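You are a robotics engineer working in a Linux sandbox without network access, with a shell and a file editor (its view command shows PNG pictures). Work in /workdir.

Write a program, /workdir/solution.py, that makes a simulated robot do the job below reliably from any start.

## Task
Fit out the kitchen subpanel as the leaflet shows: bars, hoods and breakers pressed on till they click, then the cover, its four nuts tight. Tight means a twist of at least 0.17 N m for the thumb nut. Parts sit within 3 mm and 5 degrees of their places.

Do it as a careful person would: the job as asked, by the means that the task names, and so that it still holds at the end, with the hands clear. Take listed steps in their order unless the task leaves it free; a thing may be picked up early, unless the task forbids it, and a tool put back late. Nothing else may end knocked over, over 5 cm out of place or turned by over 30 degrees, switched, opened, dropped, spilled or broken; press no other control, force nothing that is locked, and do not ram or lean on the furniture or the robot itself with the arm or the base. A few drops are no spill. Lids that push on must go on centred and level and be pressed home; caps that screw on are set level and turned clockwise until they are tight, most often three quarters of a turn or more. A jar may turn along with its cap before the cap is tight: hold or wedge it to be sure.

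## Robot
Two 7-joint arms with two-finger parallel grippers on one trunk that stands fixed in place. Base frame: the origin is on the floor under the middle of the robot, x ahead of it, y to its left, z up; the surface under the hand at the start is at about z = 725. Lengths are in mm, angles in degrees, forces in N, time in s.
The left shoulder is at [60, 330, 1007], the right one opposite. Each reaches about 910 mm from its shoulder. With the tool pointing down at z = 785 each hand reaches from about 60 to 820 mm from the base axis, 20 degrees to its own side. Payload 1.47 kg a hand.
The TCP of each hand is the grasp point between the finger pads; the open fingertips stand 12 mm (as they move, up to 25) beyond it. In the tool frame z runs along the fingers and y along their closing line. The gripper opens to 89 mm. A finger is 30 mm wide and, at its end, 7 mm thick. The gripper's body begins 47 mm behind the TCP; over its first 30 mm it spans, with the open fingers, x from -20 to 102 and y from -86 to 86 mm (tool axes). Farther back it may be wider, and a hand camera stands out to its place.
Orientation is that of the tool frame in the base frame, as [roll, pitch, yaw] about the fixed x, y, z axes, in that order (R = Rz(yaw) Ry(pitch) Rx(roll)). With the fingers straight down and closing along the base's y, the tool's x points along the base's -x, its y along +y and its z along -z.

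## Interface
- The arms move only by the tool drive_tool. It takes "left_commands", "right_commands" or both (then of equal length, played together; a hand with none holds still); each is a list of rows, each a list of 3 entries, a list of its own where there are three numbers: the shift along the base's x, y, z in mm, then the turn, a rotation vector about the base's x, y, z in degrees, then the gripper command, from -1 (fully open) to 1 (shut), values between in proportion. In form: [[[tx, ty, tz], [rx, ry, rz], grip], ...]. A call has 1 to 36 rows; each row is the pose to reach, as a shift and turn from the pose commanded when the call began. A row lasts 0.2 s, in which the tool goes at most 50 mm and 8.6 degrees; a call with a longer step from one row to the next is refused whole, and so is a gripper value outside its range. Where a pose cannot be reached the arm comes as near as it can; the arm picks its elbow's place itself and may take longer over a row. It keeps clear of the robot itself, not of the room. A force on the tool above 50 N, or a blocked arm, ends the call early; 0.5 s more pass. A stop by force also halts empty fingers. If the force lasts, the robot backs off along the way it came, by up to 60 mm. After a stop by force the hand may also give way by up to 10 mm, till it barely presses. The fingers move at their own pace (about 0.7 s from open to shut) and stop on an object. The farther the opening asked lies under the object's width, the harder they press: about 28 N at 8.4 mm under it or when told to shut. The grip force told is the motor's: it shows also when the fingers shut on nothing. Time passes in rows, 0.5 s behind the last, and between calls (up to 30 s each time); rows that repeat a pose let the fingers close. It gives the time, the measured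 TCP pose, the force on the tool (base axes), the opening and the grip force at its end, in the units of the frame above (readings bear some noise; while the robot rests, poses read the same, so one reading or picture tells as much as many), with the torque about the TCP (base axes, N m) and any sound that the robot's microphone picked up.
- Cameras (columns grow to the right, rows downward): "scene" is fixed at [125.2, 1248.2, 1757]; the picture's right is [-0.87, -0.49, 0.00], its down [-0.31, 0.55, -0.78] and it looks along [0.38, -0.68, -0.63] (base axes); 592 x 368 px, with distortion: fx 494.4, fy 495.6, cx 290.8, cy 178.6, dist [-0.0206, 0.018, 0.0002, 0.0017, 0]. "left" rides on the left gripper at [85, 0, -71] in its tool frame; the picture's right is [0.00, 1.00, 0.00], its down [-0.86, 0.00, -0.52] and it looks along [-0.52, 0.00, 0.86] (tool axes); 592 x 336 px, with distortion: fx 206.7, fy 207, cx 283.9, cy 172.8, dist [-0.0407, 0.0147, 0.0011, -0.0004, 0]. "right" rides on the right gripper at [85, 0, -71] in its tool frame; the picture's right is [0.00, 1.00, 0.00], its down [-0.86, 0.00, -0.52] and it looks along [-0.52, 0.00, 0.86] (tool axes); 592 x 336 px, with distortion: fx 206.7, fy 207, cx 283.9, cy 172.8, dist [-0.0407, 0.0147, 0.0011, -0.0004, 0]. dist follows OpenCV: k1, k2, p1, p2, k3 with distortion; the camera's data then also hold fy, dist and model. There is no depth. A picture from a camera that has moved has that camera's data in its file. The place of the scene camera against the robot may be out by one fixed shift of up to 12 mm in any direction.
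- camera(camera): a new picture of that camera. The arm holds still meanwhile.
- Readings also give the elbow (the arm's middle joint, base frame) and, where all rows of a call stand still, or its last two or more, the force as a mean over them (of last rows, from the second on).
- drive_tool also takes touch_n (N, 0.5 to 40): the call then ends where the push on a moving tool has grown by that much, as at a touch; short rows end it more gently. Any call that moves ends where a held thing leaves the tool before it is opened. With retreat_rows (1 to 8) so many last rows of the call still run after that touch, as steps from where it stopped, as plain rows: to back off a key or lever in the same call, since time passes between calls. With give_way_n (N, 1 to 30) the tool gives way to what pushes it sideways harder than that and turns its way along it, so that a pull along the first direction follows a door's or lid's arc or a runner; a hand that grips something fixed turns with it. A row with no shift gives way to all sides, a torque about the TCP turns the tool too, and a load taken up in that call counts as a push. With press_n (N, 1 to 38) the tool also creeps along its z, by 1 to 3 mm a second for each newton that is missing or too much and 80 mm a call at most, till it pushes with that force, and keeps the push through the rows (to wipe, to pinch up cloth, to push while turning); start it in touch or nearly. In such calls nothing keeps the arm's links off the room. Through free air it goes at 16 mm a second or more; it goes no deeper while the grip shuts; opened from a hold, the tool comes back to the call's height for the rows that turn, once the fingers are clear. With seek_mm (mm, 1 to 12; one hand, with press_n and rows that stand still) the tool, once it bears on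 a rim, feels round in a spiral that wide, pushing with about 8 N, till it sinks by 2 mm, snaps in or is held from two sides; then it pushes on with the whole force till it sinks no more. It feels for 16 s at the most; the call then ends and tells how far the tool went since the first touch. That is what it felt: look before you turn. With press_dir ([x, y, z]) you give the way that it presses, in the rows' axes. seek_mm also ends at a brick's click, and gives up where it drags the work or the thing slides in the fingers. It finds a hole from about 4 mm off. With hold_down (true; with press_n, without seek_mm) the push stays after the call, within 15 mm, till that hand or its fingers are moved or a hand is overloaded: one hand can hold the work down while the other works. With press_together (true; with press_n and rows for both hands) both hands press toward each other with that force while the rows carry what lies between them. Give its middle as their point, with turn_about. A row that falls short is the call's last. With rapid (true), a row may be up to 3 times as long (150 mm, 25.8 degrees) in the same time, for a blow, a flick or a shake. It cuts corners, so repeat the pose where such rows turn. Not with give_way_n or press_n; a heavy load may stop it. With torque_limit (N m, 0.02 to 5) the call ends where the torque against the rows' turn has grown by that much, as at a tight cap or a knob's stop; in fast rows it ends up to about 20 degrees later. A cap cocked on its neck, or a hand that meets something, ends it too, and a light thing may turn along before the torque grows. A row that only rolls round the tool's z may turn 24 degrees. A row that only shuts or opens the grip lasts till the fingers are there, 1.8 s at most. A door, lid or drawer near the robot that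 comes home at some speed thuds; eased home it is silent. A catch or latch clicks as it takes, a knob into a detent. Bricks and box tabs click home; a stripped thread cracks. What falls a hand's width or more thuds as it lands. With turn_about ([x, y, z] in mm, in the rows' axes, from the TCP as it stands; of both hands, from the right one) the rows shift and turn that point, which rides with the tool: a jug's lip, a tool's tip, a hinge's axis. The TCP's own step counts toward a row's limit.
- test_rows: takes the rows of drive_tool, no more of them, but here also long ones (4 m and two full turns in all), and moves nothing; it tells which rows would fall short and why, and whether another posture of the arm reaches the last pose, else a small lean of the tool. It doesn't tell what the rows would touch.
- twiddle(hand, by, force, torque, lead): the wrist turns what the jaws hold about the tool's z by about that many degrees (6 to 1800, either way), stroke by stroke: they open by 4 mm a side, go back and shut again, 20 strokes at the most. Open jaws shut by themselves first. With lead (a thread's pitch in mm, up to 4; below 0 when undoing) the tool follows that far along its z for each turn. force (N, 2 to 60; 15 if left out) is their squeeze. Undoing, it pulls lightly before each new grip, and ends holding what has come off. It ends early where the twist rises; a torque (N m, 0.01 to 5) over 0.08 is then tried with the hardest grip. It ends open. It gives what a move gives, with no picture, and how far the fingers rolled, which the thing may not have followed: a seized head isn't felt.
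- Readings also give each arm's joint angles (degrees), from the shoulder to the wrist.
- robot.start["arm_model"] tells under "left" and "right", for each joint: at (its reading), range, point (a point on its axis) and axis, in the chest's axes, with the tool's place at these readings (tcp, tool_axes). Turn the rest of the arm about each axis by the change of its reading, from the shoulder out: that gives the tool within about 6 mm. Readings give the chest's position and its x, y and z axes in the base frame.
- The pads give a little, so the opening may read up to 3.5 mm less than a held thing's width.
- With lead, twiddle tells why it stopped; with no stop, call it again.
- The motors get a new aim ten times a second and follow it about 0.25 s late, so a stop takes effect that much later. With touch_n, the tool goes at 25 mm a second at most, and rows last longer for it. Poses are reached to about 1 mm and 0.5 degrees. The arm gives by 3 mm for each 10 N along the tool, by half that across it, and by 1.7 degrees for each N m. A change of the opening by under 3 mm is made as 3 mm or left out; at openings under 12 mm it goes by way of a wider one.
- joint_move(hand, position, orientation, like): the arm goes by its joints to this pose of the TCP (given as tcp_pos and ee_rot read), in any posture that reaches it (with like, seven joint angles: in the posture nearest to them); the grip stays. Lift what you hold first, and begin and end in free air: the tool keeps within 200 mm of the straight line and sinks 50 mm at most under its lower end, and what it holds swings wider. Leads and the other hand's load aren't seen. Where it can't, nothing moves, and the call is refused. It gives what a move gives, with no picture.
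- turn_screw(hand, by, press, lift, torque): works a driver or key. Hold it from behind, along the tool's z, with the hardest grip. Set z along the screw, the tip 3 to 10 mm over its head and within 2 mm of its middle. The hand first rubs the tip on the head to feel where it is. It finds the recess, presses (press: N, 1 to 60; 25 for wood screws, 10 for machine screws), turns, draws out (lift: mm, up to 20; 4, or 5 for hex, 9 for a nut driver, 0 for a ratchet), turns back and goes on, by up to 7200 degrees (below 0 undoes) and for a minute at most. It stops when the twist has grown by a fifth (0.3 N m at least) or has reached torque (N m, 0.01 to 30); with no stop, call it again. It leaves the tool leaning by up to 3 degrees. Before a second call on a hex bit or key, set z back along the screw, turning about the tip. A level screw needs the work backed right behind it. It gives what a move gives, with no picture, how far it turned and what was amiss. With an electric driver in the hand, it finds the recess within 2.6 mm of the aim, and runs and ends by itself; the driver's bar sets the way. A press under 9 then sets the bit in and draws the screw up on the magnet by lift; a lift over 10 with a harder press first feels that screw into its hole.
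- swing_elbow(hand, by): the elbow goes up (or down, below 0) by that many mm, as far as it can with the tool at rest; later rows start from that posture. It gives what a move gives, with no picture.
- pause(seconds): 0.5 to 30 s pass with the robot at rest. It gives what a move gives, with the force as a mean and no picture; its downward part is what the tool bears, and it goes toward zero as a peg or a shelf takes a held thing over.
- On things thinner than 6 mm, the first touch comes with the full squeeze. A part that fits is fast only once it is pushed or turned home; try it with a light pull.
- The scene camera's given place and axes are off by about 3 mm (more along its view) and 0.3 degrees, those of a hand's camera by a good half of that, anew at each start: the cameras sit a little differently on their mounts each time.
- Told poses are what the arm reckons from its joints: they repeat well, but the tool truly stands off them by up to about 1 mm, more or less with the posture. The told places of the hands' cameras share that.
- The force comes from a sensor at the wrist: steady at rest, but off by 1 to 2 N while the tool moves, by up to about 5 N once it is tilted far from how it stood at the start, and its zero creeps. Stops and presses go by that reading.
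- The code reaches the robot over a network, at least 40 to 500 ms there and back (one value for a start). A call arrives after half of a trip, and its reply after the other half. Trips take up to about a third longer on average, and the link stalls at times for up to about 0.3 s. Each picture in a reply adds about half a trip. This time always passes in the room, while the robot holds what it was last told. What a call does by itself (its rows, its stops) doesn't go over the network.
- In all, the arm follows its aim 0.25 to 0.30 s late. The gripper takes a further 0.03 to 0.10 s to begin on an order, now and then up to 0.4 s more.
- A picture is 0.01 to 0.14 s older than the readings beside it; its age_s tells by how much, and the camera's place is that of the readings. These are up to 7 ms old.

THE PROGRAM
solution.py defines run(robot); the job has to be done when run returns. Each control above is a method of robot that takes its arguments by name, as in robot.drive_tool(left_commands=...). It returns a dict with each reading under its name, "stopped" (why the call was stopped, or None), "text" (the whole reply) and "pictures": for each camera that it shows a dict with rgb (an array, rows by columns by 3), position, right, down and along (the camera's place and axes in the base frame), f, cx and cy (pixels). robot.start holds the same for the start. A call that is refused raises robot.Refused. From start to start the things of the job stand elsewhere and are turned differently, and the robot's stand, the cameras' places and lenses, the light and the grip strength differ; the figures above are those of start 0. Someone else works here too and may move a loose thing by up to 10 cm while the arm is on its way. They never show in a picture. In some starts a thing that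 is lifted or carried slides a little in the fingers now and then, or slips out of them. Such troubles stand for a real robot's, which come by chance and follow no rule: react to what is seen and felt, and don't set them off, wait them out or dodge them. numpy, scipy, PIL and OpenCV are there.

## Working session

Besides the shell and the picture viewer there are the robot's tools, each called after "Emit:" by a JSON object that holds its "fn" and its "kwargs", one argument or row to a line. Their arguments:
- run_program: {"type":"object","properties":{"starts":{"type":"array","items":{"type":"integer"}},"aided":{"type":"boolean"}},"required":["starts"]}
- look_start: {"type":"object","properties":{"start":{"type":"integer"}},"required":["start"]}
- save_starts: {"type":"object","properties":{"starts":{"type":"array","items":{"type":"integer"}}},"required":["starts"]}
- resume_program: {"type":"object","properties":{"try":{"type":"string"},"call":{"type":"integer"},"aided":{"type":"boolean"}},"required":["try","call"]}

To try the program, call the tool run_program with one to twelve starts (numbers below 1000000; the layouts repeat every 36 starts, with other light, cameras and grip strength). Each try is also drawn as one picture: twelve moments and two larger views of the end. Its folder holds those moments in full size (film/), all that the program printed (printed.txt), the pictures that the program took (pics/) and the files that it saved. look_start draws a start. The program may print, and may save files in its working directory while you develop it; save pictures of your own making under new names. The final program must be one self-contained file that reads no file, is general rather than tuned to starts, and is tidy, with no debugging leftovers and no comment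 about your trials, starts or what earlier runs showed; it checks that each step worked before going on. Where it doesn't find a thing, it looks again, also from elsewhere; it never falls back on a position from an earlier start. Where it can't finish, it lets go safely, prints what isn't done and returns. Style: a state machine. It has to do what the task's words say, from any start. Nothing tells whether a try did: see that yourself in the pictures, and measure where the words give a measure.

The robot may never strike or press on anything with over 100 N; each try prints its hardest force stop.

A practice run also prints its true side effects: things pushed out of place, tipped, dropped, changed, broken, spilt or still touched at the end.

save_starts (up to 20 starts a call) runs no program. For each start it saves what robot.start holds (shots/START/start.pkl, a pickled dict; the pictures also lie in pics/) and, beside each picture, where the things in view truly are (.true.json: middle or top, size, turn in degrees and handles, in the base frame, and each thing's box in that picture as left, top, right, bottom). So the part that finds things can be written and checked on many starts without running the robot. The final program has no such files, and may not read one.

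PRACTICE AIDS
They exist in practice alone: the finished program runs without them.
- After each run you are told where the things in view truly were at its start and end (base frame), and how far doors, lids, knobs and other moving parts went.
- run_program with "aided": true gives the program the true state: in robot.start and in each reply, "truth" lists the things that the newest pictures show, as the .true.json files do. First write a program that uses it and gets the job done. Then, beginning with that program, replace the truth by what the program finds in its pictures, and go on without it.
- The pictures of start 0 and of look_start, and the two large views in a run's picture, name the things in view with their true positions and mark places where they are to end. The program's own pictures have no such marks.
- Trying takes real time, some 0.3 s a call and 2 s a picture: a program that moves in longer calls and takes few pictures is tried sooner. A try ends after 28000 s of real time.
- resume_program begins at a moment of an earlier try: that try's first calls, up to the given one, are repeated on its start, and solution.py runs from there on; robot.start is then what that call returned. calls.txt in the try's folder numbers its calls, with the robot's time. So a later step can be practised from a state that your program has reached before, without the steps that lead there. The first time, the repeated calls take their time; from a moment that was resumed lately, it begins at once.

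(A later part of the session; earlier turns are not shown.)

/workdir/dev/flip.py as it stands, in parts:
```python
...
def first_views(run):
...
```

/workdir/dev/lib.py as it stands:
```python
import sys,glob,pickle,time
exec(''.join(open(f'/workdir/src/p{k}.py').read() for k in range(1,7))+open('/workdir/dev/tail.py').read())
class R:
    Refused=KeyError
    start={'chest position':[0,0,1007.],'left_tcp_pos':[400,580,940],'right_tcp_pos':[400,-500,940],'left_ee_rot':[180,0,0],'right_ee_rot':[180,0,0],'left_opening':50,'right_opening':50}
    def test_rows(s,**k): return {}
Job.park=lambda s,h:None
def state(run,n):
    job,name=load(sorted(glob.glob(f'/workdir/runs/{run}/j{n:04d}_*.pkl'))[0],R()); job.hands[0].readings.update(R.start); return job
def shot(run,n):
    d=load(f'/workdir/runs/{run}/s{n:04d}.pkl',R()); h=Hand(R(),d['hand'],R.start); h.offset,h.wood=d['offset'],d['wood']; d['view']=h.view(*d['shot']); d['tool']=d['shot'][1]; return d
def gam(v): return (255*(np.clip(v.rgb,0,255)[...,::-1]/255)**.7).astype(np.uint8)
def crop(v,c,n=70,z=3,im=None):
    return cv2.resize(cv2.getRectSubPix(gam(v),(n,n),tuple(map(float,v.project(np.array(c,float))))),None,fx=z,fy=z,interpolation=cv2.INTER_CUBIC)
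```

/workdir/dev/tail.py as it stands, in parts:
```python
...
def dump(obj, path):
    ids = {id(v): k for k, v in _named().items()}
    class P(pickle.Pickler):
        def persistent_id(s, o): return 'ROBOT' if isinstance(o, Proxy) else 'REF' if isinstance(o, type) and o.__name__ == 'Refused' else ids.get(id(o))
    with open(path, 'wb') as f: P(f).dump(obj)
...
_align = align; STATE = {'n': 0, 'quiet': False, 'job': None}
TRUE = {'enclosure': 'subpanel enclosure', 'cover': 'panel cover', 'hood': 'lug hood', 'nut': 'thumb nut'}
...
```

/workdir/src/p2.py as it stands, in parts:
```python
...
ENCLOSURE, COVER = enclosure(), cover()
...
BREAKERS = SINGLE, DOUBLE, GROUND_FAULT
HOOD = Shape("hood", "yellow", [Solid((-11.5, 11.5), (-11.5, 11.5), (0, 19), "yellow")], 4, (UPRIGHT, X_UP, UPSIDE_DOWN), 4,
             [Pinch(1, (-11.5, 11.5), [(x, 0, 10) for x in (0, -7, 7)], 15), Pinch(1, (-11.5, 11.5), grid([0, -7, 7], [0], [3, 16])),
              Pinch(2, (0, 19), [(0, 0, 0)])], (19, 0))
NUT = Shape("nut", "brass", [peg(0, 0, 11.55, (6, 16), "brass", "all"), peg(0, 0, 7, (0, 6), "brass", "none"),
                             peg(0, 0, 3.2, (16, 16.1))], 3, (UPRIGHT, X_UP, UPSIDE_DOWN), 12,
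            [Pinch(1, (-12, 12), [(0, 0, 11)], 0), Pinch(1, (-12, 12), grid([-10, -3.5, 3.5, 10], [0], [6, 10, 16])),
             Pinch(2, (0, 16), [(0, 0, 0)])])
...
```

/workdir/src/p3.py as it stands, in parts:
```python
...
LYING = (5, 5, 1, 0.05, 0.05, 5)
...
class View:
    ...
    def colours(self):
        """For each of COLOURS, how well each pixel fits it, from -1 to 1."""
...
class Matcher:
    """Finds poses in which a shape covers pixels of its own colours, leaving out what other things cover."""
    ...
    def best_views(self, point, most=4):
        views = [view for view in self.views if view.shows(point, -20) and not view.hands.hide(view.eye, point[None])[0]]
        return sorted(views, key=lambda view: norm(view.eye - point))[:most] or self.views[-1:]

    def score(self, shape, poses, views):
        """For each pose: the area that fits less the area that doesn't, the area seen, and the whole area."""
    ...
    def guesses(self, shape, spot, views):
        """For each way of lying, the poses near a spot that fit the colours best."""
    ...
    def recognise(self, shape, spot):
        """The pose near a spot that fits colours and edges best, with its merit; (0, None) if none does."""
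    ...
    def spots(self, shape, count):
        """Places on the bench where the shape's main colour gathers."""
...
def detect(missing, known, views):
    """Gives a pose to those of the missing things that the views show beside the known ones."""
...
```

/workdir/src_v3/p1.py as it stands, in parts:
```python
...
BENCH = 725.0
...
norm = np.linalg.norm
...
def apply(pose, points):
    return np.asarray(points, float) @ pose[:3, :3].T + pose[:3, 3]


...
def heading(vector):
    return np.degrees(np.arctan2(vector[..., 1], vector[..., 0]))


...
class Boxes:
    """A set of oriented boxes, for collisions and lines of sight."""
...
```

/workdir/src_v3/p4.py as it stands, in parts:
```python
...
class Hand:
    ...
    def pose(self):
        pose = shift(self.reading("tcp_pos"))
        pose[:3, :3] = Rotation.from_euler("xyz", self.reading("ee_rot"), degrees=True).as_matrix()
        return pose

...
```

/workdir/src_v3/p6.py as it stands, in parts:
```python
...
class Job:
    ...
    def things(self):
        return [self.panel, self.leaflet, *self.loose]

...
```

Emit:
{"fn": "run_program", "kwargs": {
  "starts": [36,37,38,39,40,41,42,43,44,45,46,47],
  "aided": true
}}

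```text
start 36: the program ran to its end; ended at 35 s after 24 calls; force stops 0; side effects: none; picture: runs/023_start36/film.png
truly, at the start (base frame, mm): subpanel enclosure middle [675.0, 187.0, 764.0], turned -96.0 degrees; panel cover middle [687.0, 593.0, 739.0], turned 83.0 degrees; neutral bar middle [486.0, 90.0, 734.0], turned -106.0 degrees; ground bar middle [504.0, 284.0, 736.0], turned -89.0 degrees; lug hood middle [490.0, 489.0, 734.0], turned -96.0 degrees; lug hood middle [580.0, -51.0, 734.0], turned -47.0 degrees; double breaker middle [464.0, -88.0, 750.0], turned -1.0 degrees; ground fault breaker middle [599.0, -120.0, 737.0], turned -56.0 degrees; single breaker middle [583.0, -315.0, 737.0], turned -45.0 degrees; single breaker middle [506.0, -208.0, 737.0], turned 123.0 degrees; ground fault breaker middle [856.0, -110.0, 737.0], turned -131.0 degrees; single breaker middle [744.0, -118.0, 737.0], turned 51.0 degrees; single breaker middle [706.0, -306.0, 737.0], turned -112.0 degrees; thumb nut middle [471.0, 369.0, 733.0], turned 62.0 degrees; thumb nut middle [519.0, 203.0, 733.0], turned -52.0 degrees; thumb nut middle [451.0, 240.0, 733.0], turned 57.0 degrees
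truly, at the end (base frame, mm): subpanel enclosure middle [675.0, 187.0, 764.0], turned -96.0 degrees; panel cover middle [687.0, 593.0, 739.0], turned 83.0 degrees; neutral bar middle [486.0, 90.0, 734.0], turned -106.0 degrees; ground bar middle [504.0, 284.0, 736.0], turned -89.0 degrees; lug hood middle [490.0, 489.0, 734.0], turned -96.0 degrees; lug hood middle [580.0, -51.0, 734.0], turned -47.0 degrees; double breaker middle [464.0, -88.0, 750.0], turned -1.0 degrees; ground fault breaker middle [599.0, -120.0, 737.0], turned -56.0 degrees; single breaker middle [583.0, -315.0, 737.0], turned -45.0 degrees; single breaker middle [506.0, -208.0, 737.0], turned 123.0 degrees; ground fault breaker middle [856.0, -110.0, 737.0], turned -131.0 degrees; single breaker middle [744.0, -118.0, 737.0], turned 51.0 degrees; single breaker middle [706.0, -306.0, 737.0], turned -112.0 degrees; thumb nut middle [471.0, 369.0, 733.0], turned 62.0 degrees; thumb nut middle [519.0, 203.0, 733.0], turned -52.0 degrees; thumb nut middle [451.0, 240.0, 733.0], turned 57.0 degrees
missing 0 n 24
left: 16 t None real 93

start 37: the program ran to its end; ended at 72 s after 41 calls; force stops 0; side effects: none; picture: runs/023_start37/film.png
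truly, at the start (base frame, mm): subpanel enclosure middle [667.0, 324.0, 764.0], turned -93.0 degrees; panel cover middle [640.0, 658.0, 739.0], turned -8.0 degrees; neutral bar middle [505.0, -7.0, 734.0], turned -96.0 degrees; ground bar middle [458.0, 472.0, 734.0], turned 76.0 degrees; lug hood middle [459.0, 122.0, 734.0], turned -66.0 degrees; lug hood middle [576.0, 85.0, 734.0], turned 153.0 degrees; double breaker middle [825.0, -126.0, 750.0], turned -64.0 degrees; ground fault breaker middle [592.0, -17.0, 737.0], turned 136.0 degrees; single breaker middle [458.0, 255.0, 737.0], turned -69.0 degrees; single breaker middle [473.0, -113.0, 737.0], turned -4.0 degrees; ground fault breaker middle [760.0, 92.0, 737.0], turned -111.0 degrees; single breaker middle [773.0, -9.0, 737.0], turned 175.0 degrees; single breaker middle [590.0, -186.0, 737.0], turned -97.0 degrees; thumb nut middle [426.0, 334.0, 733.0], turned -132.0 degrees; thumb nut middle [472.0, 386.0, 733.0], turned -11.0 degrees; thumb nut middle [441.0, 52.0, 733.0], turned -177.0 degrees
truly, at the end (base frame, mm): subpanel enclosure middle [667.0, 324.0, 764.0], turned -93.0 degrees; panel cover middle [640.0, 658.0, 739.0], turned -8.0 degrees; neutral bar middle [505.0, -7.0, 734.0], turned -96.0 degrees; ground bar middle [458.0, 472.0, 734.0], turned 76.0 degrees; lug hood middle [459.0, 122.0, 734.0], turned -66.0 degrees; lug hood middle [576.0, 85.0, 734.0], turned 153.0 degrees; double breaker middle [825.0, -126.0, 750.0], turned -64.0 degrees; ground fault breaker middle [592.0, -17.0, 737.0], turned 136.0 degrees; single breaker middle [458.0, 255.0, 737.0], turned -69.0 degrees; single breaker middle [473.0, -113.0, 737.0], turned -4.0 degrees; ground fault breaker middle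 [760.0, 92.0, 737.0], turned -111.0 degrees; single breaker middle [773.0, -9.0, 737.0], turned 175.0 degrees; single breaker middle [590.0, -186.0, 737.0], turned -97.0 degrees; thumb nut middle [426.0, 334.0, 733.0], turned -132.0 degrees; thumb nut middle [472.0, 386.0, 733.0], turned -11.0 degrees; thumb nut middle [441.0, 52.0, 733.0], turned -177.0 degrees
missing 0 n 41
left: 16 t None real 129

start 38: the program ran to its end; ended at 34 s after 24 calls; force stops 0; side effects: none; picture: runs/023_start38/film.png
truly, at the start (base frame, mm): subpanel enclosure middle [707.0, 153.0, 764.0], turned 92.0 degrees; panel cover middle [623.0, 562.0, 739.0], turned 2.0 degrees; neutral bar middle [512.0, 102.0, 734.0], turned 24.0 degrees; ground bar middle [585.0, 389.0, 734.0], turned -114.0 degrees; lug hood middle [488.0, 306.0, 734.0], turned 54.0 degrees; lug hood middle [515.0, 206.0, 734.0], turned 73.0 degrees; double breaker middle [747.0, -297.0, 750.0], turned -71.0 degrees; ground fault breaker middle [530.0, -27.0, 737.0], turned -146.0 degrees; single breaker middle [436.0, -55.0, 737.0], turned -157.0 degrees; single breaker middle [796.0, -130.0, 737.0], turned 26.0 degrees; ground fault breaker middle [631.0, -257.0, 737.0], turned 164.0 degrees; single breaker middle [491.0, -200.0, 737.0], turned 172.0 degrees; single breaker middle [660.0, -135.0, 737.0], turned -81.0 degrees; thumb nut middle [552.0, 258.0, 733.0], turned -27.0 degrees; thumb nut middle [431.0, 205.0, 733.0], turned -67.0 degrees; thumb nut middle [635.0, -47.0, 733.0], turned -140.0 degrees
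truly, at the end (base frame, mm): subpanel enclosure middle [707.0, 153.0, 764.0], turned 92.0 degrees; panel cover middle [623.0, 562.0, 739.0], turned 2.0 degrees; neutral bar middle [512.0, 102.0, 734.0], turned 24.0 degrees; ground bar middle [585.0, 389.0, 734.0], turned -114.0 degrees; lug hood middle [488.0, 306.0, 734.0], turned 54.0 degrees; lug hood middle [515.0, 206.0, 734.0], turned 73.0 degrees; double breaker middle [747.0, -297.0, 750.0], turned -71.0 degrees; ground fault breaker middle [530.0, -27.0, 737.0], turned -146.0 degrees; single breaker middle [436.0, -55.0, 737.0], turned -157.0 degrees; single breaker middle [796.0, -130.0, 737.0], turned 26.0 degrees; ground fault breaker middle [631.0, -257.0, 737.0], turned 164.0 degrees; single breaker middle [491.0, -200.0, 737.0], turned 172.0 degrees; single breaker middle [660.0, -135.0, 737.0], turned -81.0 degrees; thumb nut middle [552.0, 258.0, 733.0], turned -27.0 degrees; thumb nut middle [431.0, 205.0, 733.0], turned -67.0 degrees; thumb nut middle [417.0, 32.0, 733.0], turned -112.0 degrees
missing 0 n 24
left: 16 t None real 86

start 39: the program ran to its end; ended at 37 s after 24 calls; force stops 0; side effects: none; picture: runs/023_start39/film.png
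truly, at the start (base frame, mm): subpanel enclosure middle [692.0, 153.0, 764.0], turned 89.0 degrees; panel cover middle [599.0, 554.0, 739.0], turned 71.0 degrees; neutral bar middle [494.0, 122.0, 734.0], turned 3.0 degrees; ground bar middle [477.0, 64.0, 734.0], turned -28.0 degrees; lug hood middle [729.0, -89.0, 734.0], turned -134.0 degrees; lug hood middle [539.0, 328.0, 734.0], turned -148.0 degrees; double breaker middle [718.0, -187.0, 750.0], turned -55.0 degrees; ground fault breaker middle [537.0, -376.0, 737.0], turned 65.0 degrees; single breaker middle [460.0, -138.0, 737.0], turned 151.0 degrees; single breaker middle [588.0, -214.0, 737.0], turned 65.0 degrees; ground fault breaker middle [603.0, -150.0, 737.0], turned -88.0 degrees; single breaker middle [462.0, -257.0, 737.0], turned -174.0 degrees; single breaker middle [771.0, -356.0, 737.0], turned 39.0 degrees; thumb nut middle [432.0, 196.0, 733.0], turned 82.0 degrees; thumb nut middle [410.0, 245.0, 733.0], turned -148.0 degrees; thumb nut middle [412.0, -37.0, 733.0], turned -74.0 degrees
truly, at the end (base frame, mm): subpanel enclosure middle [692.0, 153.0, 764.0], turned 89.0 degrees; panel cover middle [599.0, 554.0, 739.0], turned 71.0 degrees; neutral bar middle [494.0, 122.0, 734.0], turned 3.0 degrees; ground bar middle [477.0, 64.0, 734.0], turned -28.0 degrees; lug hood middle [729.0, -89.0, 734.0], turned -134.0 degrees; lug hood middle [539.0, 328.0, 734.0], turned -148.0 degrees; double breaker middle [718.0, -187.0, 750.0], turned -55.0 degrees; ground fault breaker middle [537.0, -376.0, 737.0], turned 65.0 degrees; single breaker middle [460.0, -138.0, 737.0], turned 151.0 degrees; single breaker middle [588.0, -214.0, 737.0], turned 65.0 degrees; ground fault breaker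 middle [603.0, -150.0, 737.0], turned -88.0 degrees; single breaker middle [462.0, -257.0, 737.0], turned -174.0 degrees; single breaker middle [771.0, -356.0, 737.0], turned 39.0 degrees; thumb nut middle [432.0, 196.0, 733.0], turned 82.0 degrees; thumb nut middle [410.0, 245.0, 733.0], turned -148.0 degrees; thumb nut middle [412.0, -37.0, 733.0], turned -74.0 degrees
missing 0 n 24
left: 16 t None real 91

start 40: the program ran to its end; ended at 37 s after 24 calls; force stops 0; side effects: none; picture: runs/023_start40/film.png
truly, at the start (base frame, mm): subpanel enclosure middle [697.0, 105.0, 764.0], turned -87.0 degrees; panel cover middle [629.0, 505.0, 739.0], turned 41.0 degrees; neutral bar middle [506.0, 26.0, 736.0], turned -109.0 degrees; ground bar middle [531.0, 265.0, 734.0], turned -151.0 degrees; lug hood middle [425.0, 108.0, 734.0], turned 150.0 degrees; lug hood middle [511.0, -84.0, 734.0], turned -19.0 degrees; double breaker middle [790.0, -386.0, 750.0], turned 135.0 degrees; ground fault breaker middle [452.0, -284.0, 737.0], turned 103.0 degrees; single breaker middle [591.0, -116.0, 737.0], turned -56.0 degrees; single breaker middle [592.0, -247.0, 737.0], turned 167.0 degrees; ground fault breaker middle [750.0, -142.0, 737.0], turned 63.0 degrees; single breaker middle [571.0, -173.0, 737.0], turned 132.0 degrees; single breaker middle [874.0, -268.0, 737.0], turned 109.0 degrees; thumb nut middle [424.0, 289.0, 733.0], turned -112.0 degrees; thumb nut middle [419.0, 195.0, 733.0], turned -68.0 degrees; thumb nut middle [453.0, -88.0, 733.0], turned 131.0 degrees
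truly, at the end (base frame, mm): subpanel enclosure middle [697.0, 105.0, 764.0], turned -87.0 degrees; panel cover middle [629.0, 505.0, 739.0], turned 41.0 degrees; neutral bar middle [506.0, 26.0, 736.0], turned -109.0 degrees; ground bar middle [531.0, 265.0, 734.0], turned -151.0 degrees; lug hood middle [425.0, 108.0, 734.0], turned 150.0 degrees; lug hood middle [511.0, -84.0, 734.0], turned -19.0 degrees; double breaker middle [790.0, -386.0, 750.0], turned 135.0 degrees; ground fault breaker middle [452.0, -284.0, 737.0], turned 103.0 degrees; single breaker middle [591.0, -116.0, 737.0], turned -56.0 degrees; single breaker middle [592.0, -247.0, 737.0], turned 167.0 degrees; ground fault breaker middle [750.0, -142.0, 737.0], turned 63.0 degrees; single breaker middle [571.0, -173.0, 737.0], turned 132.0 degrees; single breaker middle [874.0, -268.0, 737.0], turned 109.0 degrees; thumb nut middle [424.0, 289.0, 733.0], turned -112.0 degrees; thumb nut middle [419.0, 195.0, 733.0], turned -68.0 degrees; thumb nut middle [453.0, -88.0, 733.0], turned 131.0 degrees
missing 0 n 24
left: 16 t None real 89

start 41: the program ran to its end; ended at 39 s after 24 calls; force stops 0; side effects: none; picture: runs/023_start41/film.png
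truly, at the start (base frame, mm): subpanel enclosure middle [678.0, 221.0, 764.0], turned -84.0 degrees; panel cover middle [675.0, 621.0, 739.0], turned 144.0 degrees; neutral bar middle [433.0, -89.0, 734.0], turned -55.0 degrees; ground bar middle [437.0, 306.0, 734.0], turned 3.0 degrees; lug hood middle [430.0, 145.0, 734.0], turned 57.0 degrees; lug hood middle [526.0, 41.0, 734.0], turned -97.0 degrees; double breaker middle [473.0, -222.0, 750.0], turned 58.0 degrees; ground fault breaker middle [625.0, -295.0, 737.0], turned -60.0 degrees; single breaker middle [601.0, -100.0, 737.0], turned 149.0 degrees; single breaker middle [730.0, -139.0, 737.0], turned 152.0 degrees; ground fault breaker middle [847.0, -106.0, 737.0], turned -27.0 degrees; single breaker middle [682.0, 3.0, 737.0], turned -57.0 degrees; single breaker middle [551.0, -238.0, 737.0], turned -142.0 degrees; thumb nut middle [508.0, 214.0, 733.0], turned 151.0 degrees; thumb nut middle [495.0, 384.0, 733.0], turned 4.0 degrees; thumb nut middle [436.0, 50.0, 733.0], turned -179.0 degrees
truly, at the end (base frame, mm): subpanel enclosure middle [678.0, 221.0, 764.0], turned -84.0 degrees; panel cover middle [675.0, 621.0, 739.0], turned 144.0 degrees; neutral bar middle [433.0, -89.0, 734.0], turned -55.0 degrees; ground bar middle [437.0, 306.0, 734.0], turned 3.0 degrees; lug hood middle [430.0, 145.0, 734.0], turned 57.0 degrees; lug hood middle [526.0, 41.0, 734.0], turned -97.0 degrees; double breaker middle [473.0, -222.0, 750.0], turned 58.0 degrees; single breaker middle [601.0, -100.0, 737.0], turned 149.0 degrees; single breaker middle [682.0, 3.0, 737.0], turned -57.0 degrees; single breaker middle [551.0, -238.0, 737.0], turned -142.0 degrees; thumb nut middle [508.0, 214.0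, 733.0], turned 151.0 degrees; thumb nut middle [495.0, 384.0, 733.0], turned 4.0 degrees; thumb nut middle [436.0, 50.0, 733.0], turned -179.0 degrees; thumb nut middle [581.0, 18.0, 733.0], turned -126.0 degrees
missing 0 n 24
left: 16 t None real 101

start 42: the program ran to its end; ended at 42 s after 24 calls; force stops 0; side effects: none; picture: runs/023_start42/film.png
truly, at the start (base frame, mm): subpanel enclosure middle [687.0, 165.0, 764.0], turned -84.0 degrees; panel cover middle [627.0, 550.0, 739.0], turned -126.0 degrees; neutral bar middle [530.0, 12.0, 734.0], turned 102.0 degrees; ground bar middle [444.0, 234.0, 734.0], turned 157.0 degrees; lug hood middle [479.0, 325.0, 734.0], turned -86.0 degrees; lug hood middle [548.0, -104.0, 734.0], turned 24.0 degrees; double breaker middle [448.0, -202.0, 750.0], turned 30.0 degrees; ground fault breaker middle [682.0, -67.0, 737.0], turned -159.0 degrees; single breaker middle [545.0, -311.0, 737.0], turned -105.0 degrees; single breaker middle [678.0, -282.0, 737.0], turned 65.0 degrees; ground fault breaker middle [852.0, -216.0, 737.0], turned -61.0 degrees; single breaker middle [805.0, -70.0, 737.0], turned 14.0 degrees; single breaker middle [547.0, -192.0, 737.0], turned -153.0 degrees; thumb nut middle [531.0, 297.0, 733.0], turned 18.0 degrees; thumb nut middle [511.0, 134.0, 733.0], turned 79.0 degrees; thumb nut middle [455.0, -51.0, 733.0], turned 97.0 degrees
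truly, at the end (base frame, mm): subpanel enclosure middle [687.0, 165.0, 764.0], turned -84.0 degrees; panel cover middle [627.0, 550.0, 739.0], turned -126.0 degrees; neutral bar middle [530.0, 12.0, 734.0], turned 102.0 degrees; ground bar middle [444.0, 234.0, 734.0], turned 157.0 degrees; lug hood middle [479.0, 325.0, 734.0], turned -86.0 degrees; lug hood middle [548.0, -104.0, 734.0], turned 24.0 degrees; double breaker middle [448.0, -202.0, 750.0], turned 30.0 degrees; ground fault breaker middle [682.0, -67.0, 737.0], turned -159.0 degrees; single breaker middle [545.0, -311.0, 737.0], turned -105.0 degrees; single breaker middle [678.0, -282.0, 737.0], turned 65.0 degrees; ground fault breaker middle [852.0, -216.0, 737.0], turned -61.0 degrees; single breaker middle [805.0, -70.0, 737.0], turned 14.0 degrees; single breaker middle [547.0, -192.0, 737.0], turned -153.0 degrees; thumb nut middle [531.0, 297.0, 733.0], turned 18.0 degrees; thumb nut middle [511.0, 134.0, 733.0], turned 79.0 degrees; thumb nut middle [455.0, -51.0, 733.0], turned 97.0 degrees
missing 0 n 24
left: 16 t None real 89

start 43: the program ran to its end; ended at 37 s after 24 calls; force stops 0; side effects: none; picture: runs/023_start43/film.png
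truly, at the start (base frame, mm): subpanel enclosure middle [662.0, 324.0, 764.0], turned -84.0 degrees; panel cover middle [594.0, 646.0, 739.0], turned 1.0 degrees; neutral bar middle [463.0, 88.0, 734.0], turned -91.0 degrees; ground bar middle [438.0, 343.0, 734.0], turned 94.0 degrees; lug hood middle [473.0, 438.0, 734.0], turned 58.0 degrees; lug hood middle [422.0, -9.0, 734.0], turned -91.0 degrees; double breaker middle [478.0, -208.0, 750.0], turned -53.0 degrees; ground fault breaker middle [574.0, 42.0, 737.0], turned -51.0 degrees; single breaker middle [675.0, -91.0, 737.0], turned 126.0 degrees; single breaker middle [846.0, 33.0, 737.0], turned -128.0 degrees; ground fault breaker middle [737.0, 108.0, 737.0], turned 137.0 degrees; single breaker middle [460.0, -101.0, 737.0], turned 172.0 degrees; single breaker middle [574.0, -37.0, 737.0], turned -174.0 degrees; thumb nut middle [499.0, 382.0, 733.0], turned -44.0 degrees; thumb nut middle [442.0, 273.0, 733.0], turned 140.0 degrees; thumb nut middle [510.0, 176.0, 733.0], turned -176.0 degrees
truly, at the end (base frame, mm): subpanel enclosure middle [662.0, 324.0, 764.0], turned -84.0 degrees; panel cover middle [594.0, 646.0, 739.0], turned 1.0 degrees; neutral bar middle [463.0, 88.0, 734.0], turned -91.0 degrees; ground bar middle [438.0, 343.0, 734.0], turned 94.0 degrees; lug hood middle [473.0, 438.0, 734.0], turned 58.0 degrees; lug hood middle [422.0, -9.0, 734.0], turned -91.0 degrees; double breaker middle [478.0, -208.0, 750.0], turned -53.0 degrees; ground fault breaker middle [574.0, 42.0, 737.0], turned -51.0 degrees; single breaker middle [675.0, -91.0, 737.0], turned 126.0 degrees; single breaker middle [846.0, 33.0, 737.0], turned -128.0 degrees; ground fault breaker middle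 [737.0, 108.0, 737.0], turned 137.0 degrees; single breaker middle [460.0, -101.0, 737.0], turned 172.0 degrees; single breaker middle [574.0, -37.0, 737.0], turned -174.0 degrees; thumb nut middle [499.0, 382.0, 733.0], turned -44.0 degrees; thumb nut middle [442.0, 273.0, 733.0], turned 140.0 degrees; thumb nut middle [510.0, 176.0, 733.0], turned -176.0 degrees
missing 0 n 24
left: 16 t None real 89

start 44: the program ran to its end; ended at 35 s after 24 calls; force stops 0; side effects: none; picture: runs/023_start44/film.png
truly, at the start (base frame, mm): subpanel enclosure middle [681.0, 192.0, 764.0], turned -89.0 degrees; panel cover middle [662.0, 613.0, 739.0], turned 180.0 degrees; neutral bar middle [506.0, 52.0, 734.0], turned 93.0 degrees; ground bar middle [455.0, 295.0, 734.0], turned 23.0 degrees; lug hood middle [514.0, 355.0, 734.0], turned -91.0 degrees; lug hood middle [434.0, 498.0, 734.0], turned 27.0 degrees; double breaker middle [636.0, -295.0, 750.0], turned -143.0 degrees; ground fault breaker middle [623.0, -54.0, 737.0], turned 156.0 degrees; single breaker middle [505.0, 199.0, 737.0], turned 40.0 degrees; single breaker middle [785.0, -80.0, 737.0], turned 121.0 degrees; ground fault breaker middle [690.0, -182.0, 737.0], turned -18.0 degrees; single breaker middle [481.0, -182.0, 737.0], turned -2.0 degrees; single breaker middle [460.0, -56.0, 737.0], turned 114.0 degrees; thumb nut middle [507.0, 412.0, 733.0], turned 81.0 degrees; thumb nut middle [531.0, 279.0, 733.0], turned 65.0 degrees; thumb nut middle [429.0, 26.0, 733.0], turned -137.0 degrees
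truly, at the end (base frame, mm): subpanel enclosure middle [681.0, 192.0, 764.0], turned -89.0 degrees; panel cover middle [662.0, 613.0, 739.0], turned 180.0 degrees; neutral bar middle [506.0, 52.0, 734.0], turned 93.0 degrees; ground bar middle [455.0, 295.0, 734.0], turned 23.0 degrees; lug hood middle [514.0, 355.0, 734.0], turned -91.0 degrees; lug hood middle [434.0, 498.0, 734.0], turned 27.0 degrees; double breaker middle [636.0, -295.0, 750.0], turned -143.0 degrees; ground fault breaker middle [623.0, -54.0, 737.0], turned 156.0 degrees; single breaker middle [505.0, 199.0, 737.0], turned 40.0 degrees; single breaker middle [785.0, -80.0, 737.0], turned 121.0 degrees; ground fault breaker middle [690.0, -182.0, 737.0], turned -18.0 degrees; single breaker middle [481.0, -182.0, 737.0], turned -2.0 degrees; single breaker middle [460.0, -56.0, 737.0], turned 114.0 degrees; thumb nut middle [507.0, 412.0, 733.0], turned 81.0 degrees; thumb nut middle [531.0, 279.0, 733.0], turned 65.0 degrees; thumb nut middle [429.0, 26.0, 733.0], turned -137.0 degrees
missing 0 n 24
left: 16 t None real 77

start 45: the program ran to its end; ended at 33 s after 24 calls; force stops 0; side effects: none; picture: runs/023_start45/film.png
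truly, at the start (base frame, mm): subpanel enclosure middle [717.0, 114.0, 764.0], turned -87.0 degrees; panel cover middle [643.0, 484.0, 739.0], turned -46.0 degrees; neutral bar middle [564.0, 9.0, 734.0], turned -105.0 degrees; ground bar middle [566.0, 238.0, 736.0], turned -80.0 degrees; lug hood middle [557.0, -131.0, 734.0], turned -17.0 degrees; lug hood middle [499.0, 87.0, 734.0], turned -176.0 degrees; double breaker middle [850.0, -259.0, 750.0], turned 63.0 degrees; ground fault breaker middle [668.0, -287.0, 737.0], turned -134.0 degrees; single breaker middle [488.0, -110.0, 737.0], turned -153.0 degrees; single breaker middle [528.0, -225.0, 737.0], turned -84.0 degrees; ground fault breaker middle [803.0, -118.0, 737.0], turned 66.0 degrees; single breaker middle [697.0, -126.0, 737.0], turned -153.0 degrees; single breaker middle [555.0, -349.0, 737.0], turned -41.0 degrees; thumb nut middle [479.0, 225.0, 733.0], turned -116.0 degrees; thumb nut middle [506.0, 174.0, 733.0], turned -156.0 degrees; thumb nut middle [490.0, -2.0, 733.0], turned -35.0 degrees
truly, at the end (base frame, mm): subpanel enclosure middle [717.0, 114.0, 764.0], turned -87.0 degrees; panel cover middle [643.0, 484.0, 739.0], turned -46.0 degrees; neutral bar middle [564.0, 9.0, 734.0], turned -105.0 degrees; ground bar middle [566.0, 238.0, 736.0], turned -80.0 degrees; lug hood middle [499.0, 87.0, 734.0], turned -176.0 degrees; double breaker middle [850.0, -259.0, 750.0], turned 63.0 degrees; ground fault breaker middle [668.0, -287.0, 737.0], turned -134.0 degrees; single breaker middle [488.0, -110.0, 737.0], turned -153.0 degrees; single breaker middle [528.0, -225.0, 737.0], turned -84.0 degrees; ground fault breaker middle [803.0, -118.0, 737.0], turned 66.0 degrees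; single breaker middle [697.0, -126.0, 737.0], turned -153.0 degrees; single breaker middle [555.0, -349.0, 737.0], turned -41.0 degrees; thumb nut middle [479.0, 225.0, 733.0], turned -116.0 degrees; thumb nut middle [506.0, 174.0, 733.0], turned -156.0 degrees; thumb nut middle [490.0, -2.0, 733.0], turned -35.0 degrees
missing 0 n 24
left: 16 t None real 83

start 46: the program ran to its end; ended at 71 s after 41 calls; force stops 0; side effects: none; picture: runs/023_start46/film.png
truly, at the start (base frame, mm): subpanel enclosure middle [655.0, 210.0, 764.0], turned -90.0 degrees; panel cover middle [645.0, 648.0, 739.0], turned 179.0 degrees; neutral bar middle [481.0, -181.0, 734.0], turned -172.0 degrees; ground bar middle [504.0, 425.0, 734.0], turned -165.0 degrees; lug hood middle [466.0, 179.0, 734.0], turned 51.0 degrees; lug hood middle [421.0, -108.0, 734.0], turned 140.0 degrees; double breaker middle [656.0, -138.0, 750.0], turned -167.0 degrees; ground fault breaker middle [503.0, 66.0, 737.0], turned -155.0 degrees; single breaker middle [612.0, -27.0, 737.0], turned 100.0 degrees; single breaker middle [735.0, -263.0, 737.0], turned -18.0 degrees; ground fault breaker middle [486.0, -36.0, 737.0], turned 115.0 degrees; single breaker middle [784.0, -89.0, 737.0], turned -34.0 degrees; single breaker middle [627.0, -302.0, 737.0], turned 30.0 degrees; thumb nut middle [485.0, 289.0, 733.0], turned -134.0 degrees; thumb nut middle [431.0, 280.0, 733.0], turned -3.0 degrees; thumb nut middle [444.0, 66.0, 733.0], turned 61.0 degrees
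truly, at the end (base frame, mm): subpanel enclosure middle [655.0, 210.0, 764.0], turned -90.0 degrees; panel cover middle [645.0, 648.0, 739.0], turned 179.0 degrees; neutral bar middle [481.0, -181.0, 734.0], turned -172.0 degrees; ground bar middle [504.0, 425.0, 734.0], turned -165.0 degrees; lug hood middle [466.0, 179.0, 734.0], turned 51.0 degrees; lug hood middle [421.0, -108.0, 734.0], turned 140.0 degrees; double breaker middle [656.0, -138.0, 750.0], turned -167.0 degrees; ground fault breaker middle [503.0, 66.0, 737.0], turned -155.0 degrees; single breaker middle [612.0, -27.0, 737.0], turned 100.0 degrees; single breaker middle [735.0, -263.0, 737.0], turned -18.0 degrees; ground fault breaker middle [486.0, -36.0, 737.0], turned 115.0 degrees; single breaker middle [784.0, -89.0, 737.0], turned -34.0 degrees; single breaker middle [627.0, -302.0, 737.0], turned 30.0 degrees; thumb nut middle [485.0, 289.0, 733.0], turned -134.0 degrees; thumb nut middle [431.0, 280.0, 733.0], turned -3.0 degrees; thumb nut middle [444.0, 66.0, 733.0], turned 61.0 degrees
missing 0 n 41
left: 16 t None real 125

start 47: the program ran to its end; ended at 39 s after 24 calls; force stops 0; side effects: none; picture: runs/023_start47/film.png
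truly, at the start (base frame, mm): subpanel enclosure middle [655.0, 260.0, 764.0], turned -90.0 degrees; panel cover middle [638.0, 627.0, 739.0], turned 167.0 degrees; neutral bar middle [489.0, 168.0, 736.0], turned -88.0 degrees; ground bar middle [497.0, 346.0, 736.0], turned -98.0 degrees; lug hood middle [503.0, 275.0, 734.0], turned -173.0 degrees; lug hood middle [757.0, 36.0, 734.0], turned 72.0 degrees; double breaker middle [658.0, -122.0, 750.0], turned -152.0 degrees; ground fault breaker middle [541.0, 20.0, 737.0], turned 99.0 degrees; single breaker middle [827.0, -42.0, 737.0], turned -52.0 degrees; single breaker middle [657.0, -6.0, 737.0], turned 84.0 degrees; ground fault breaker middle [764.0, -149.0, 737.0], turned 54.0 degrees; single breaker middle [547.0, -144.0, 737.0], turned -161.0 degrees; single breaker middle [425.0, 90.0, 737.0], turned -152.0 degrees; thumb nut middle [491.0, 420.0, 733.0], turned -113.0 degrees; thumb nut middle [427.0, 345.0, 733.0], turned -144.0 degrees; thumb nut middle [433.0, 199.0, 733.0], turned 96.0 degrees
truly, at the end (base frame, mm): subpanel enclosure middle [655.0, 260.0, 764.0], turned -90.0 degrees; panel cover middle [638.0, 627.0, 739.0], turned 167.0 degrees; neutral bar middle [489.0, 168.0, 736.0], turned -88.0 degrees; ground bar middle [497.0, 346.0, 736.0], turned -98.0 degrees; lug hood middle [503.0, 275.0, 734.0], turned -173.0 degrees; lug hood middle [757.0, 36.0, 734.0], turned 72.0 degrees; double breaker middle [658.0, -122.0, 750.0], turned -152.0 degrees; ground fault breaker middle [541.0, 20.0, 737.0], turned 99.0 degrees; single breaker middle [827.0, -42.0, 737.0], turned -52.0 degrees; single breaker middle [657.0, -6.0, 737.0], turned 84.0 degrees; ground fault breaker middle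 [764.0, -149.0, 737.0], turned 54.0 degrees; single breaker middle [547.0, -144.0, 737.0], turned -161.0 degrees; single breaker middle [425.0, 90.0, 737.0], turned -152.0 degrees; thumb nut middle [491.0, 420.0, 733.0], turned -113.0 degrees; thumb nut middle [427.0, 345.0, 733.0], turned -144.0 degrees; thumb nut middle [433.0, 199.0, 733.0], turned 96.0 degrees
missing 0 n 24
left: 16 t None real 90
```

```bash
cd /workdir && ls runs | tail -14 && grep -n "right_way_round\|BREAKERS" src/*.py
```

```text
022_start58
022_start59
023_start36
023_start37
023_start38
023_start39
023_start40
023_start41
023_start42
023_start43
023_start44
023_start45
023_start46
023_start47
src/p2.py:263:BREAKERS = SINGLE, DOUBLE, GROUND_FAULT
src/p3.py:164:                best = merit, self.right_way_round(shape, shape.settled(pose), views)
src/p3.py:167:    def right_way_round(self, shape, pose, views, doubt=0.0):
src/p3.py:169:        if shape not in BREAKERS:
```

Emit:
{"fn": "run_program", "kwargs": {
  "starts": [60,61,62,63],
  "aided": true
}}

```text
start 60: the program ran to its end; ended at 45 s after 24 calls; force stops 0; side effects: none; picture: runs/024_start60/film.png
truly, at the start (base frame, mm): subpanel enclosure middle [719.0, 322.0, 764.0], turned -88.0 degrees; panel cover middle [692.0, 696.0, 739.0], turned 67.0 degrees; neutral bar middle [560.0, 263.0, 736.0], turned -99.0 degrees; ground bar middle [525.0, 401.0, 734.0], turned -34.0 degrees; lug hood middle [699.0, 59.0, 734.0], turned -43.0 degrees; lug hood middle [484.0, 65.0, 734.0], turned 89.0 degrees; double breaker middle [654.0, -217.0, 750.0], turned 53.0 degrees; ground fault breaker middle [801.0, -30.0, 737.0], turned -159.0 degrees; single breaker middle [585.0, 70.0, 737.0],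 turned 76.0 degrees; single breaker middle [683.0, -44.0, 737.0], turned -147.0 degrees; ground fault breaker middle [811.0, 74.0, 737.0], turned -158.0 degrees; single breaker middle [783.0, -106.0, 737.0], turned -175.0 degrees; single breaker middle [558.0, -61.0, 737.0], turned 105.0 degrees; thumb nut middle [488.0, 560.0, 733.0], turned -167.0 degrees; thumb nut middle [506.0, 289.0, 733.0], turned 159.0 degrees; thumb nut middle [510.0, 172.0, 733.0], turned -66.0 degrees
truly, at the end (base frame, mm): subpanel enclosure middle [719.0, 322.0, 764.0], turned -88.0 degrees; panel cover middle [692.0, 696.0, 739.0], turned 67.0 degrees; neutral bar middle [560.0, 263.0, 736.0], turned -99.0 degrees; ground bar middle [525.0, 401.0, 734.0], turned -34.0 degrees; lug hood middle [699.0, 59.0, 734.0], turned -43.0 degrees; lug hood middle [484.0, 65.0, 734.0], turned 89.0 degrees; double breaker middle [654.0, -217.0, 750.0], turned 53.0 degrees; ground fault breaker middle [801.0, -30.0, 737.0], turned -159.0 degrees; single breaker middle [585.0, 70.0, 737.0], turned 76.0 degrees; single breaker middle [683.0, -44.0, 737.0], turned -147.0 degrees; ground fault breaker middle [811.0, 74.0, 737.0], turned -158.0 degrees; single breaker middle [783.0, -106.0, 737.0], turned -175.0 degrees; single breaker middle [558.0, -61.0, 737.0], turned 105.0 degrees; thumb nut middle [488.0, 560.0, 733.0], turned -167.0 degrees; thumb nut middle [506.0, 289.0, 733.0], turned 159.0 degrees; thumb nut middle [510.0, 172.0, 733.0], turned -66.0 degrees
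missing 0 n 24
left: 16 t None real 55

start 61: the program ran to its end; ended at 44 s after 24 calls; force stops 0; side effects: none; picture: runs/024_start61/film.png
truly, at the start (base frame, mm): subpanel enclosure middle [655.0, 210.0, 764.0], turned -90.0 degrees; panel cover middle [577.0, 612.0, 739.0], turned 110.0 degrees; neutral bar middle [486.0, 167.0, 734.0], turned -67.0 degrees; ground bar middle [512.0, 287.0, 736.0], turned -96.0 degrees; lug hood middle [430.0, 308.0, 734.0], turned 22.0 degrees; lug hood middle [476.0, 54.0, 734.0], turned 157.0 degrees; double breaker middle [644.0, -262.0, 750.0], turned -122.0 degrees; ground fault breaker middle [742.0, -141.0, 737.0], turned 28.0 degrees; single breaker middle [569.0, -57.0, 737.0], turned -69.0 degrees; single breaker middle [780.0, -241.0, 737.0], turned 31.0 degrees; ground fault breaker middle [442.0, -124.0, 737.0], turned 159.0 degrees; single breaker middle [747.0, -47.0, 737.0], turned -62.0 degrees; single breaker middle [511.0, -262.0, 737.0], turned 167.0 degrees; thumb nut middle [475.0, 375.0, 733.0], turned -141.0 degrees; thumb nut middle [424.0, 259.0, 733.0], turned -17.0 degrees; thumb nut middle [430.0, 72.0, 733.0], turned 175.0 degrees
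truly, at the end (base frame, mm): subpanel enclosure middle [655.0, 210.0, 764.0], turned -90.0 degrees; panel cover middle [577.0, 612.0, 739.0], turned 110.0 degrees; neutral bar middle [486.0, 167.0, 734.0], turned -67.0 degrees; ground bar middle [512.0, 287.0, 736.0], turned -96.0 degrees; lug hood middle [430.0, 308.0, 734.0], turned 22.0 degrees; lug hood middle [476.0, 54.0, 734.0], turned 157.0 degrees; ground fault breaker middle [742.0, -141.0, 737.0], turned 28.0 degrees; single breaker middle [569.0, -57.0, 737.0], turned -69.0 degrees; single breaker middle [780.0, -241.0, 737.0], turned 31.0 degrees; ground fault breaker middle [442.0, -124.0, 737.0], turned 159.0 degrees; single breaker middle [747.0, -47.0, 737.0], turned -62.0 degrees; single breaker middle [511.0, -262.0, 737.0], turned 167.0 degrees; thumb nut middle [475.0, 375.0, 733.0], turned -141.0 degrees; thumb nut middle [424.0, 259.0, 733.0], turned -17.0 degrees; thumb nut middle [430.0, 72.0, 733.0], turned 175.0 degrees; thumb nut middle [566.0, 15.0, 733.0], turned -171.0 degrees
missing 0 n 24
left: 16 t None real 46

start 62: the program ran to its end; ended at 36 s after 24 calls; force stops 0; side effects: none; picture: runs/024_start62/film.png
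truly, at the start (base frame, mm): subpanel enclosure middle [685.0, 223.0, 764.0], turned -87.0 degrees; panel cover middle [677.0, 614.0, 739.0], turned 84.0 degrees; neutral bar middle [405.0, -79.0, 734.0], turned -86.0 degrees; ground bar middle [510.0, 200.0, 734.0], turned 75.0 degrees; lug hood middle [523.0, 126.0, 734.0], turned 90.0 degrees; lug hood middle [441.0, 115.0, 734.0], turned 80.0 degrees; double breaker middle [705.0, -216.0, 750.0], turned 160.0 degrees; ground fault breaker middle [586.0, -148.0, 737.0], turned 101.0 degrees; single breaker middle [459.0, -262.0, 737.0], turned -142.0 degrees; single breaker middle [479.0, -144.0, 737.0], turned -122.0 degrees; ground fault breaker middle [681.0, -120.0, 737.0], turned 114.0 degrees; single breaker middle [709.0, -35.0, 737.0], turned -167.0 degrees; single breaker middle [519.0, -8.0, 737.0], turned 30.0 degrees; thumb nut middle [525.0, 391.0, 733.0], turned -43.0 degrees; thumb nut middle [426.0, 265.0, 733.0], turned -56.0 degrees; thumb nut middle [524.0, 278.0, 733.0], turned 3.0 degrees
truly, at the end (base frame, mm): subpanel enclosure middle [685.0, 223.0, 764.0], turned -87.0 degrees; panel cover middle [677.0, 614.0, 739.0], turned 84.0 degrees; neutral bar middle [405.0, -79.0, 734.0], turned -86.0 degrees; ground bar middle [510.0, 200.0, 734.0], turned 75.0 degrees; lug hood middle [523.0, 126.0, 734.0], turned 90.0 degrees; lug hood middle [441.0, 115.0, 734.0], turned 80.0 degrees; double breaker middle [705.0, -216.0, 750.0], turned 160.0 degrees; ground fault breaker middle [586.0, -148.0, 737.0], turned 101.0 degrees; single breaker middle [459.0, -262.0, 737.0], turned -142.0 degrees; single breaker middle [479.0, -144.0, 737.0], turned -122.0 degrees; ground fault breaker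 middle [681.0, -120.0, 737.0], turned 114.0 degrees; single breaker middle [709.0, -35.0, 737.0], turned -167.0 degrees; single breaker middle [519.0, -8.0, 737.0], turned 30.0 degrees; thumb nut middle [525.0, 391.0, 733.0], turned -43.0 degrees; thumb nut middle [426.0, 265.0, 733.0], turned -56.0 degrees; thumb nut middle [524.0, 278.0, 733.0], turned 3.0 degrees
missing 0 n 24
left: 16 t None real 51

start 63: the program ran to its end; ended at 36 s after 24 calls; force stops 0; side effects: none; picture: runs/024_start63/film.png
truly, at the start (base frame, mm): subpanel enclosure middle [674.0, 150.0, 764.0], turned 85.0 degrees; panel cover middle [709.0, 588.0, 739.0], turned -161.0 degrees; neutral bar middle [481.0, 4.0, 734.0], turned -47.0 degrees; ground bar middle [479.0, 265.0, 734.0], turned 66.0 degrees; lug hood middle [683.0, 398.0, 734.0], turned 22.0 degrees; lug hood middle [611.0, -67.0, 734.0], turned 20.0 degrees; double breaker middle [704.0, -277.0, 750.0], turned -140.0 degrees; ground fault breaker middle [808.0, -126.0, 737.0], turned -76.0 degrees; single breaker middle [582.0, -157.0, 737.0], turned -180.0 degrees; single breaker middle [457.0, -223.0, 737.0], turned 57.0 degrees; ground fault breaker middle [683.0, -145.0, 737.0], turned 156.0 degrees; single breaker middle [482.0, -104.0, 737.0], turned 47.0 degrees; single breaker middle [574.0, -313.0, 737.0], turned 134.0 degrees; thumb nut middle [454.0, 431.0, 733.0], turned -151.0 degrees; thumb nut middle [532.0, 366.0, 733.0], turned 122.0 degrees; thumb nut middle [508.0, 94.0, 733.0], turned -76.0 degrees
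truly, at the end (base frame, mm): subpanel enclosure middle [674.0, 150.0, 764.0], turned 85.0 degrees; panel cover middle [709.0, 588.0, 739.0], turned -161.0 degrees; neutral bar middle [481.0, 4.0, 734.0], turned -47.0 degrees; ground bar middle [479.0, 265.0, 734.0], turned 66.0 degrees; lug hood middle [683.0, 398.0, 734.0], turned 22.0 degrees; lug hood middle [611.0, -67.0, 734.0], turned 20.0 degrees; double breaker middle [704.0, -277.0, 750.0], turned -140.0 degrees; ground fault breaker middle [808.0, -126.0, 737.0], turned -76.0 degrees; single breaker middle [582.0, -157.0, 737.0], turned -180.0 degrees; single breaker middle [457.0, -223.0, 737.0], turned 57.0 degrees; ground fault breaker middle [683.0, -145.0, 737.0], turned 156.0 degrees; single breaker middle [482.0, -104.0, 737.0], turned 47.0 degrees; single breaker middle [574.0, -313.0, 737.0], turned 134.0 degrees; thumb nut middle [454.0, 431.0, 733.0], turned -151.0 degrees; thumb nut middle [532.0, 366.0, 733.0], turned 122.0 degrees; thumb nut middle [508.0, 94.0, 733.0], turned -76.0 degrees
missing 0 n 24
left: 16 t None real 49
```

```bash
cd /workdir && mkdir -p lay && export OMP_NUM_THREADS=1 OPENBLAS_NUM_THREADS=1; cat > dev/det36.py <<'EOF'
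"""Detection regression on the first ten views of each layout; saves the poses in lay/."""
exec(open('/workdir/dev/flip.py').read().split("if __name__")[0])
RUNS={**{k:f'023_start{36+k}' for k in range(12)},**{k:f'022_start{36+k}' for k in range(12,24)},**{k:f'024_start{36+k}' for k in range(24,28)},**{k:f'021_start{72+k}' for k in range(28,36)}}
if __name__=='__main__':
  for k in map(int,sys.argv[1:]):
    job,views,ds=first_views(RUNS[k]); t0=time.time()
    detect([job.panel], [], views); detect(job.things[1:], [job.panel], views)
    th=list({(t['name'],tuple(t['centre'])):t for d in ds for t in d['truth'] or []}.values()); out=[]; worst=0
    for t in job.things:
        if t.pose is None: out.append('MISSING '+t.shape.name); continue
        up=t.pose[2,:3].round().astype(int).tolist()
        if t.shape in BREAKERS and up not in ([1,0,0],[0,0,1]) or t.shape in (NUT,HOOD) and up!=[0,0,1]: out.append(f'REST {t.shape.name} {up}')
        c=[x for x in th if x['name']==TRUE.get(t.shape.name,t.shape.name)]
        if c:
            e=min(norm((t.middle-x['centre'])[:2]) for x in c)
            if e>4 and not(t.shape is NUT and e>30): out.append(f'OFF {t.shape.name} {e:.1f}')
            elif e<30: worst=max(worst,e)
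    print(k,f'{time.time()-t0:.0f}s worst {worst:.1f}',' | '.join(out),flush=True)
    if not job.missing or not os.path.exists(f'/workdir/lay/{k}.pkl'): pickle.dump([(t.shape.name,t.pose) for t in job.things],open(f'/workdir/lay/{k}.pkl','wb'))
EOF
(python3 dev/det36.py $(seq 0 17) > /tmp/a.txt 2>&1 & python3 dev/det36.py $(seq 18 35) > /tmp/b.txt 2>&1; wait); cat /tmp/a.txt /tmp/b.txt
```

```text
0 11s worst 1.5 
1 10s worst 1.4 MISSING enclosure | OFF neutral bar 403.0
2 11s worst 3.4 
3 12s worst 1.2 
4 12s worst 2.0 REST nut [1, 0, 0]
5 13s worst 1.5 
6 11s worst 4.0 
7 12s worst 2.0 
8 10s worst 1.4 
9 10s worst 3.0 
10 10s worst 3.7 MISSING nut
11 11s worst 2.3 
12 10s worst 1.6 
13 10s worst 2.6 
14 10s worst 2.4 REST nut [0, 0, -1] | OFF nut 4.0
15 10s worst 1.4 
16 10s worst 2.8 
17 10s worst 1.7 
18 11s worst 2.1 
19 10s worst 1.7 
20 10s worst 1.5 
21 9s worst 2.5 
22 11s worst 1.5 
23 10s worst 1.6 
24 13s worst 2.6 
25 11s worst 2.6 
26 11s worst 2.5 
27 10s worst 2.3 
28 10s worst 0.0 
29 10s worst 0.0 
30 10s worst 0.0 
31 10s worst 0.0 
32 11s worst 0.0 
33 9s worst 0.0 
34 10s worst 0.0 
35 9s worst 0.0 
```

```bash
cd /workdir && export OMP_NUM_THREADS=1 OPENBLAS_NUM_THREADS=1; cat > /tmp/t.py <<'EOF'
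exec(open('/workdir/dev/det36.py').read().split("if __name__=='__main__':\n  for k")[0])
job,views,ds=first_views(RUNS[1])
m=Matcher(views,Boxes()); S=ENCLOSURE
for spot in m.spots(S,4)+[np.array([667,324,725.])]:
    vs=m.best_views(np.append(spot[:2],BENCH+15)); poses=np.array(list(m.guesses(S,spot,vs)))
    g,s,w=m.score(S,poses,vs); print(spot,[(apply(p,S.middle),heading(p[:3,0]).round()) for p in poses],((g+s)/2/np.maximum(s,.4*w)*100),m.recognise(S,spot)[0],[round(_align(S,p,vs,Boxes(),LYING)[1],2) for p in poses])
print([v.bench for v in views])
ims=[gam(v) for v in views]
cv2.imwrite('/workdir/v/t.png',np.vstack([np.hstack(ims[6:9])]+[np.hstack([cv2.cvtColor((v.colours[k]*127+128).astype(np.uint8),cv2.COLOR_GRAY2BGR) for v in views[6:9]]) for k in (0,2)]))
EOF
python3 /tmp/t.py
```

```text
[680. 362. 725.] [(array([669.2, 329.6, 757.5]), np.float64(-92.0)), (array([646.3, 325.6, 757.5]), np.float64(88.0))] [92.3 77.4] 0 [np.float64(0.4), np.float64(0.25)]
[629. 215. 725.] [(array([646.5, 324.2, 757.5]), np.float64(88.0)), (array([669.4, 329.6, 757.5]), np.float64(-92.0))] [77.2 92.3] 0 [np.float64(0.24), np.float64(0.4)]
[809. -82. 725.] [(array([1089.4,  133.7,  757.5]), np.float64(45.0)), (array([1046.3,  198.4,  757.5]), np.float64(-82.0))] [ 0.  11.7] 0 [np.float64(0.19), np.float64(0.18)]
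[527. 335. 725.] [(array([586.3, 322.9, 757.5]), np.float64(-85.0)), (array([656.4, 335. , 757.5]), np.float64(81.0))] [44.4 66.7] 0 [np.float64(0.18), np.float64(0.2)]
[667. 324. 725.] [(array([669.7, 329.4, 757.5]), np.float64(-92.0)), (array([646.8, 325.3, 757.5]), np.float64(88.0))] [92.3 77.2] 0 [np.float64(0.4), np.float64(0.24)]
[array([160.2, 135.6,  98.7], dtype=float32), array([155.6, 133.9,  98.8], dtype=float32), array([146.2, 125.3,  92.2], dtype=float32), array([162. , 138.1, 101.6], dtype=float32), array([177.4, 151.3, 110.3], dtype=float32), array([175.6, 150.4, 110.6], dtype=float32), array([171.5, 147.7, 110. ], dtype=float32), array([165.2, 140.7, 102.9], dtype=float32), array([177.5, 151.1, 110.5], dtype=float32), array([170.4, 145.6, 107.1], dtype=float32)]
```

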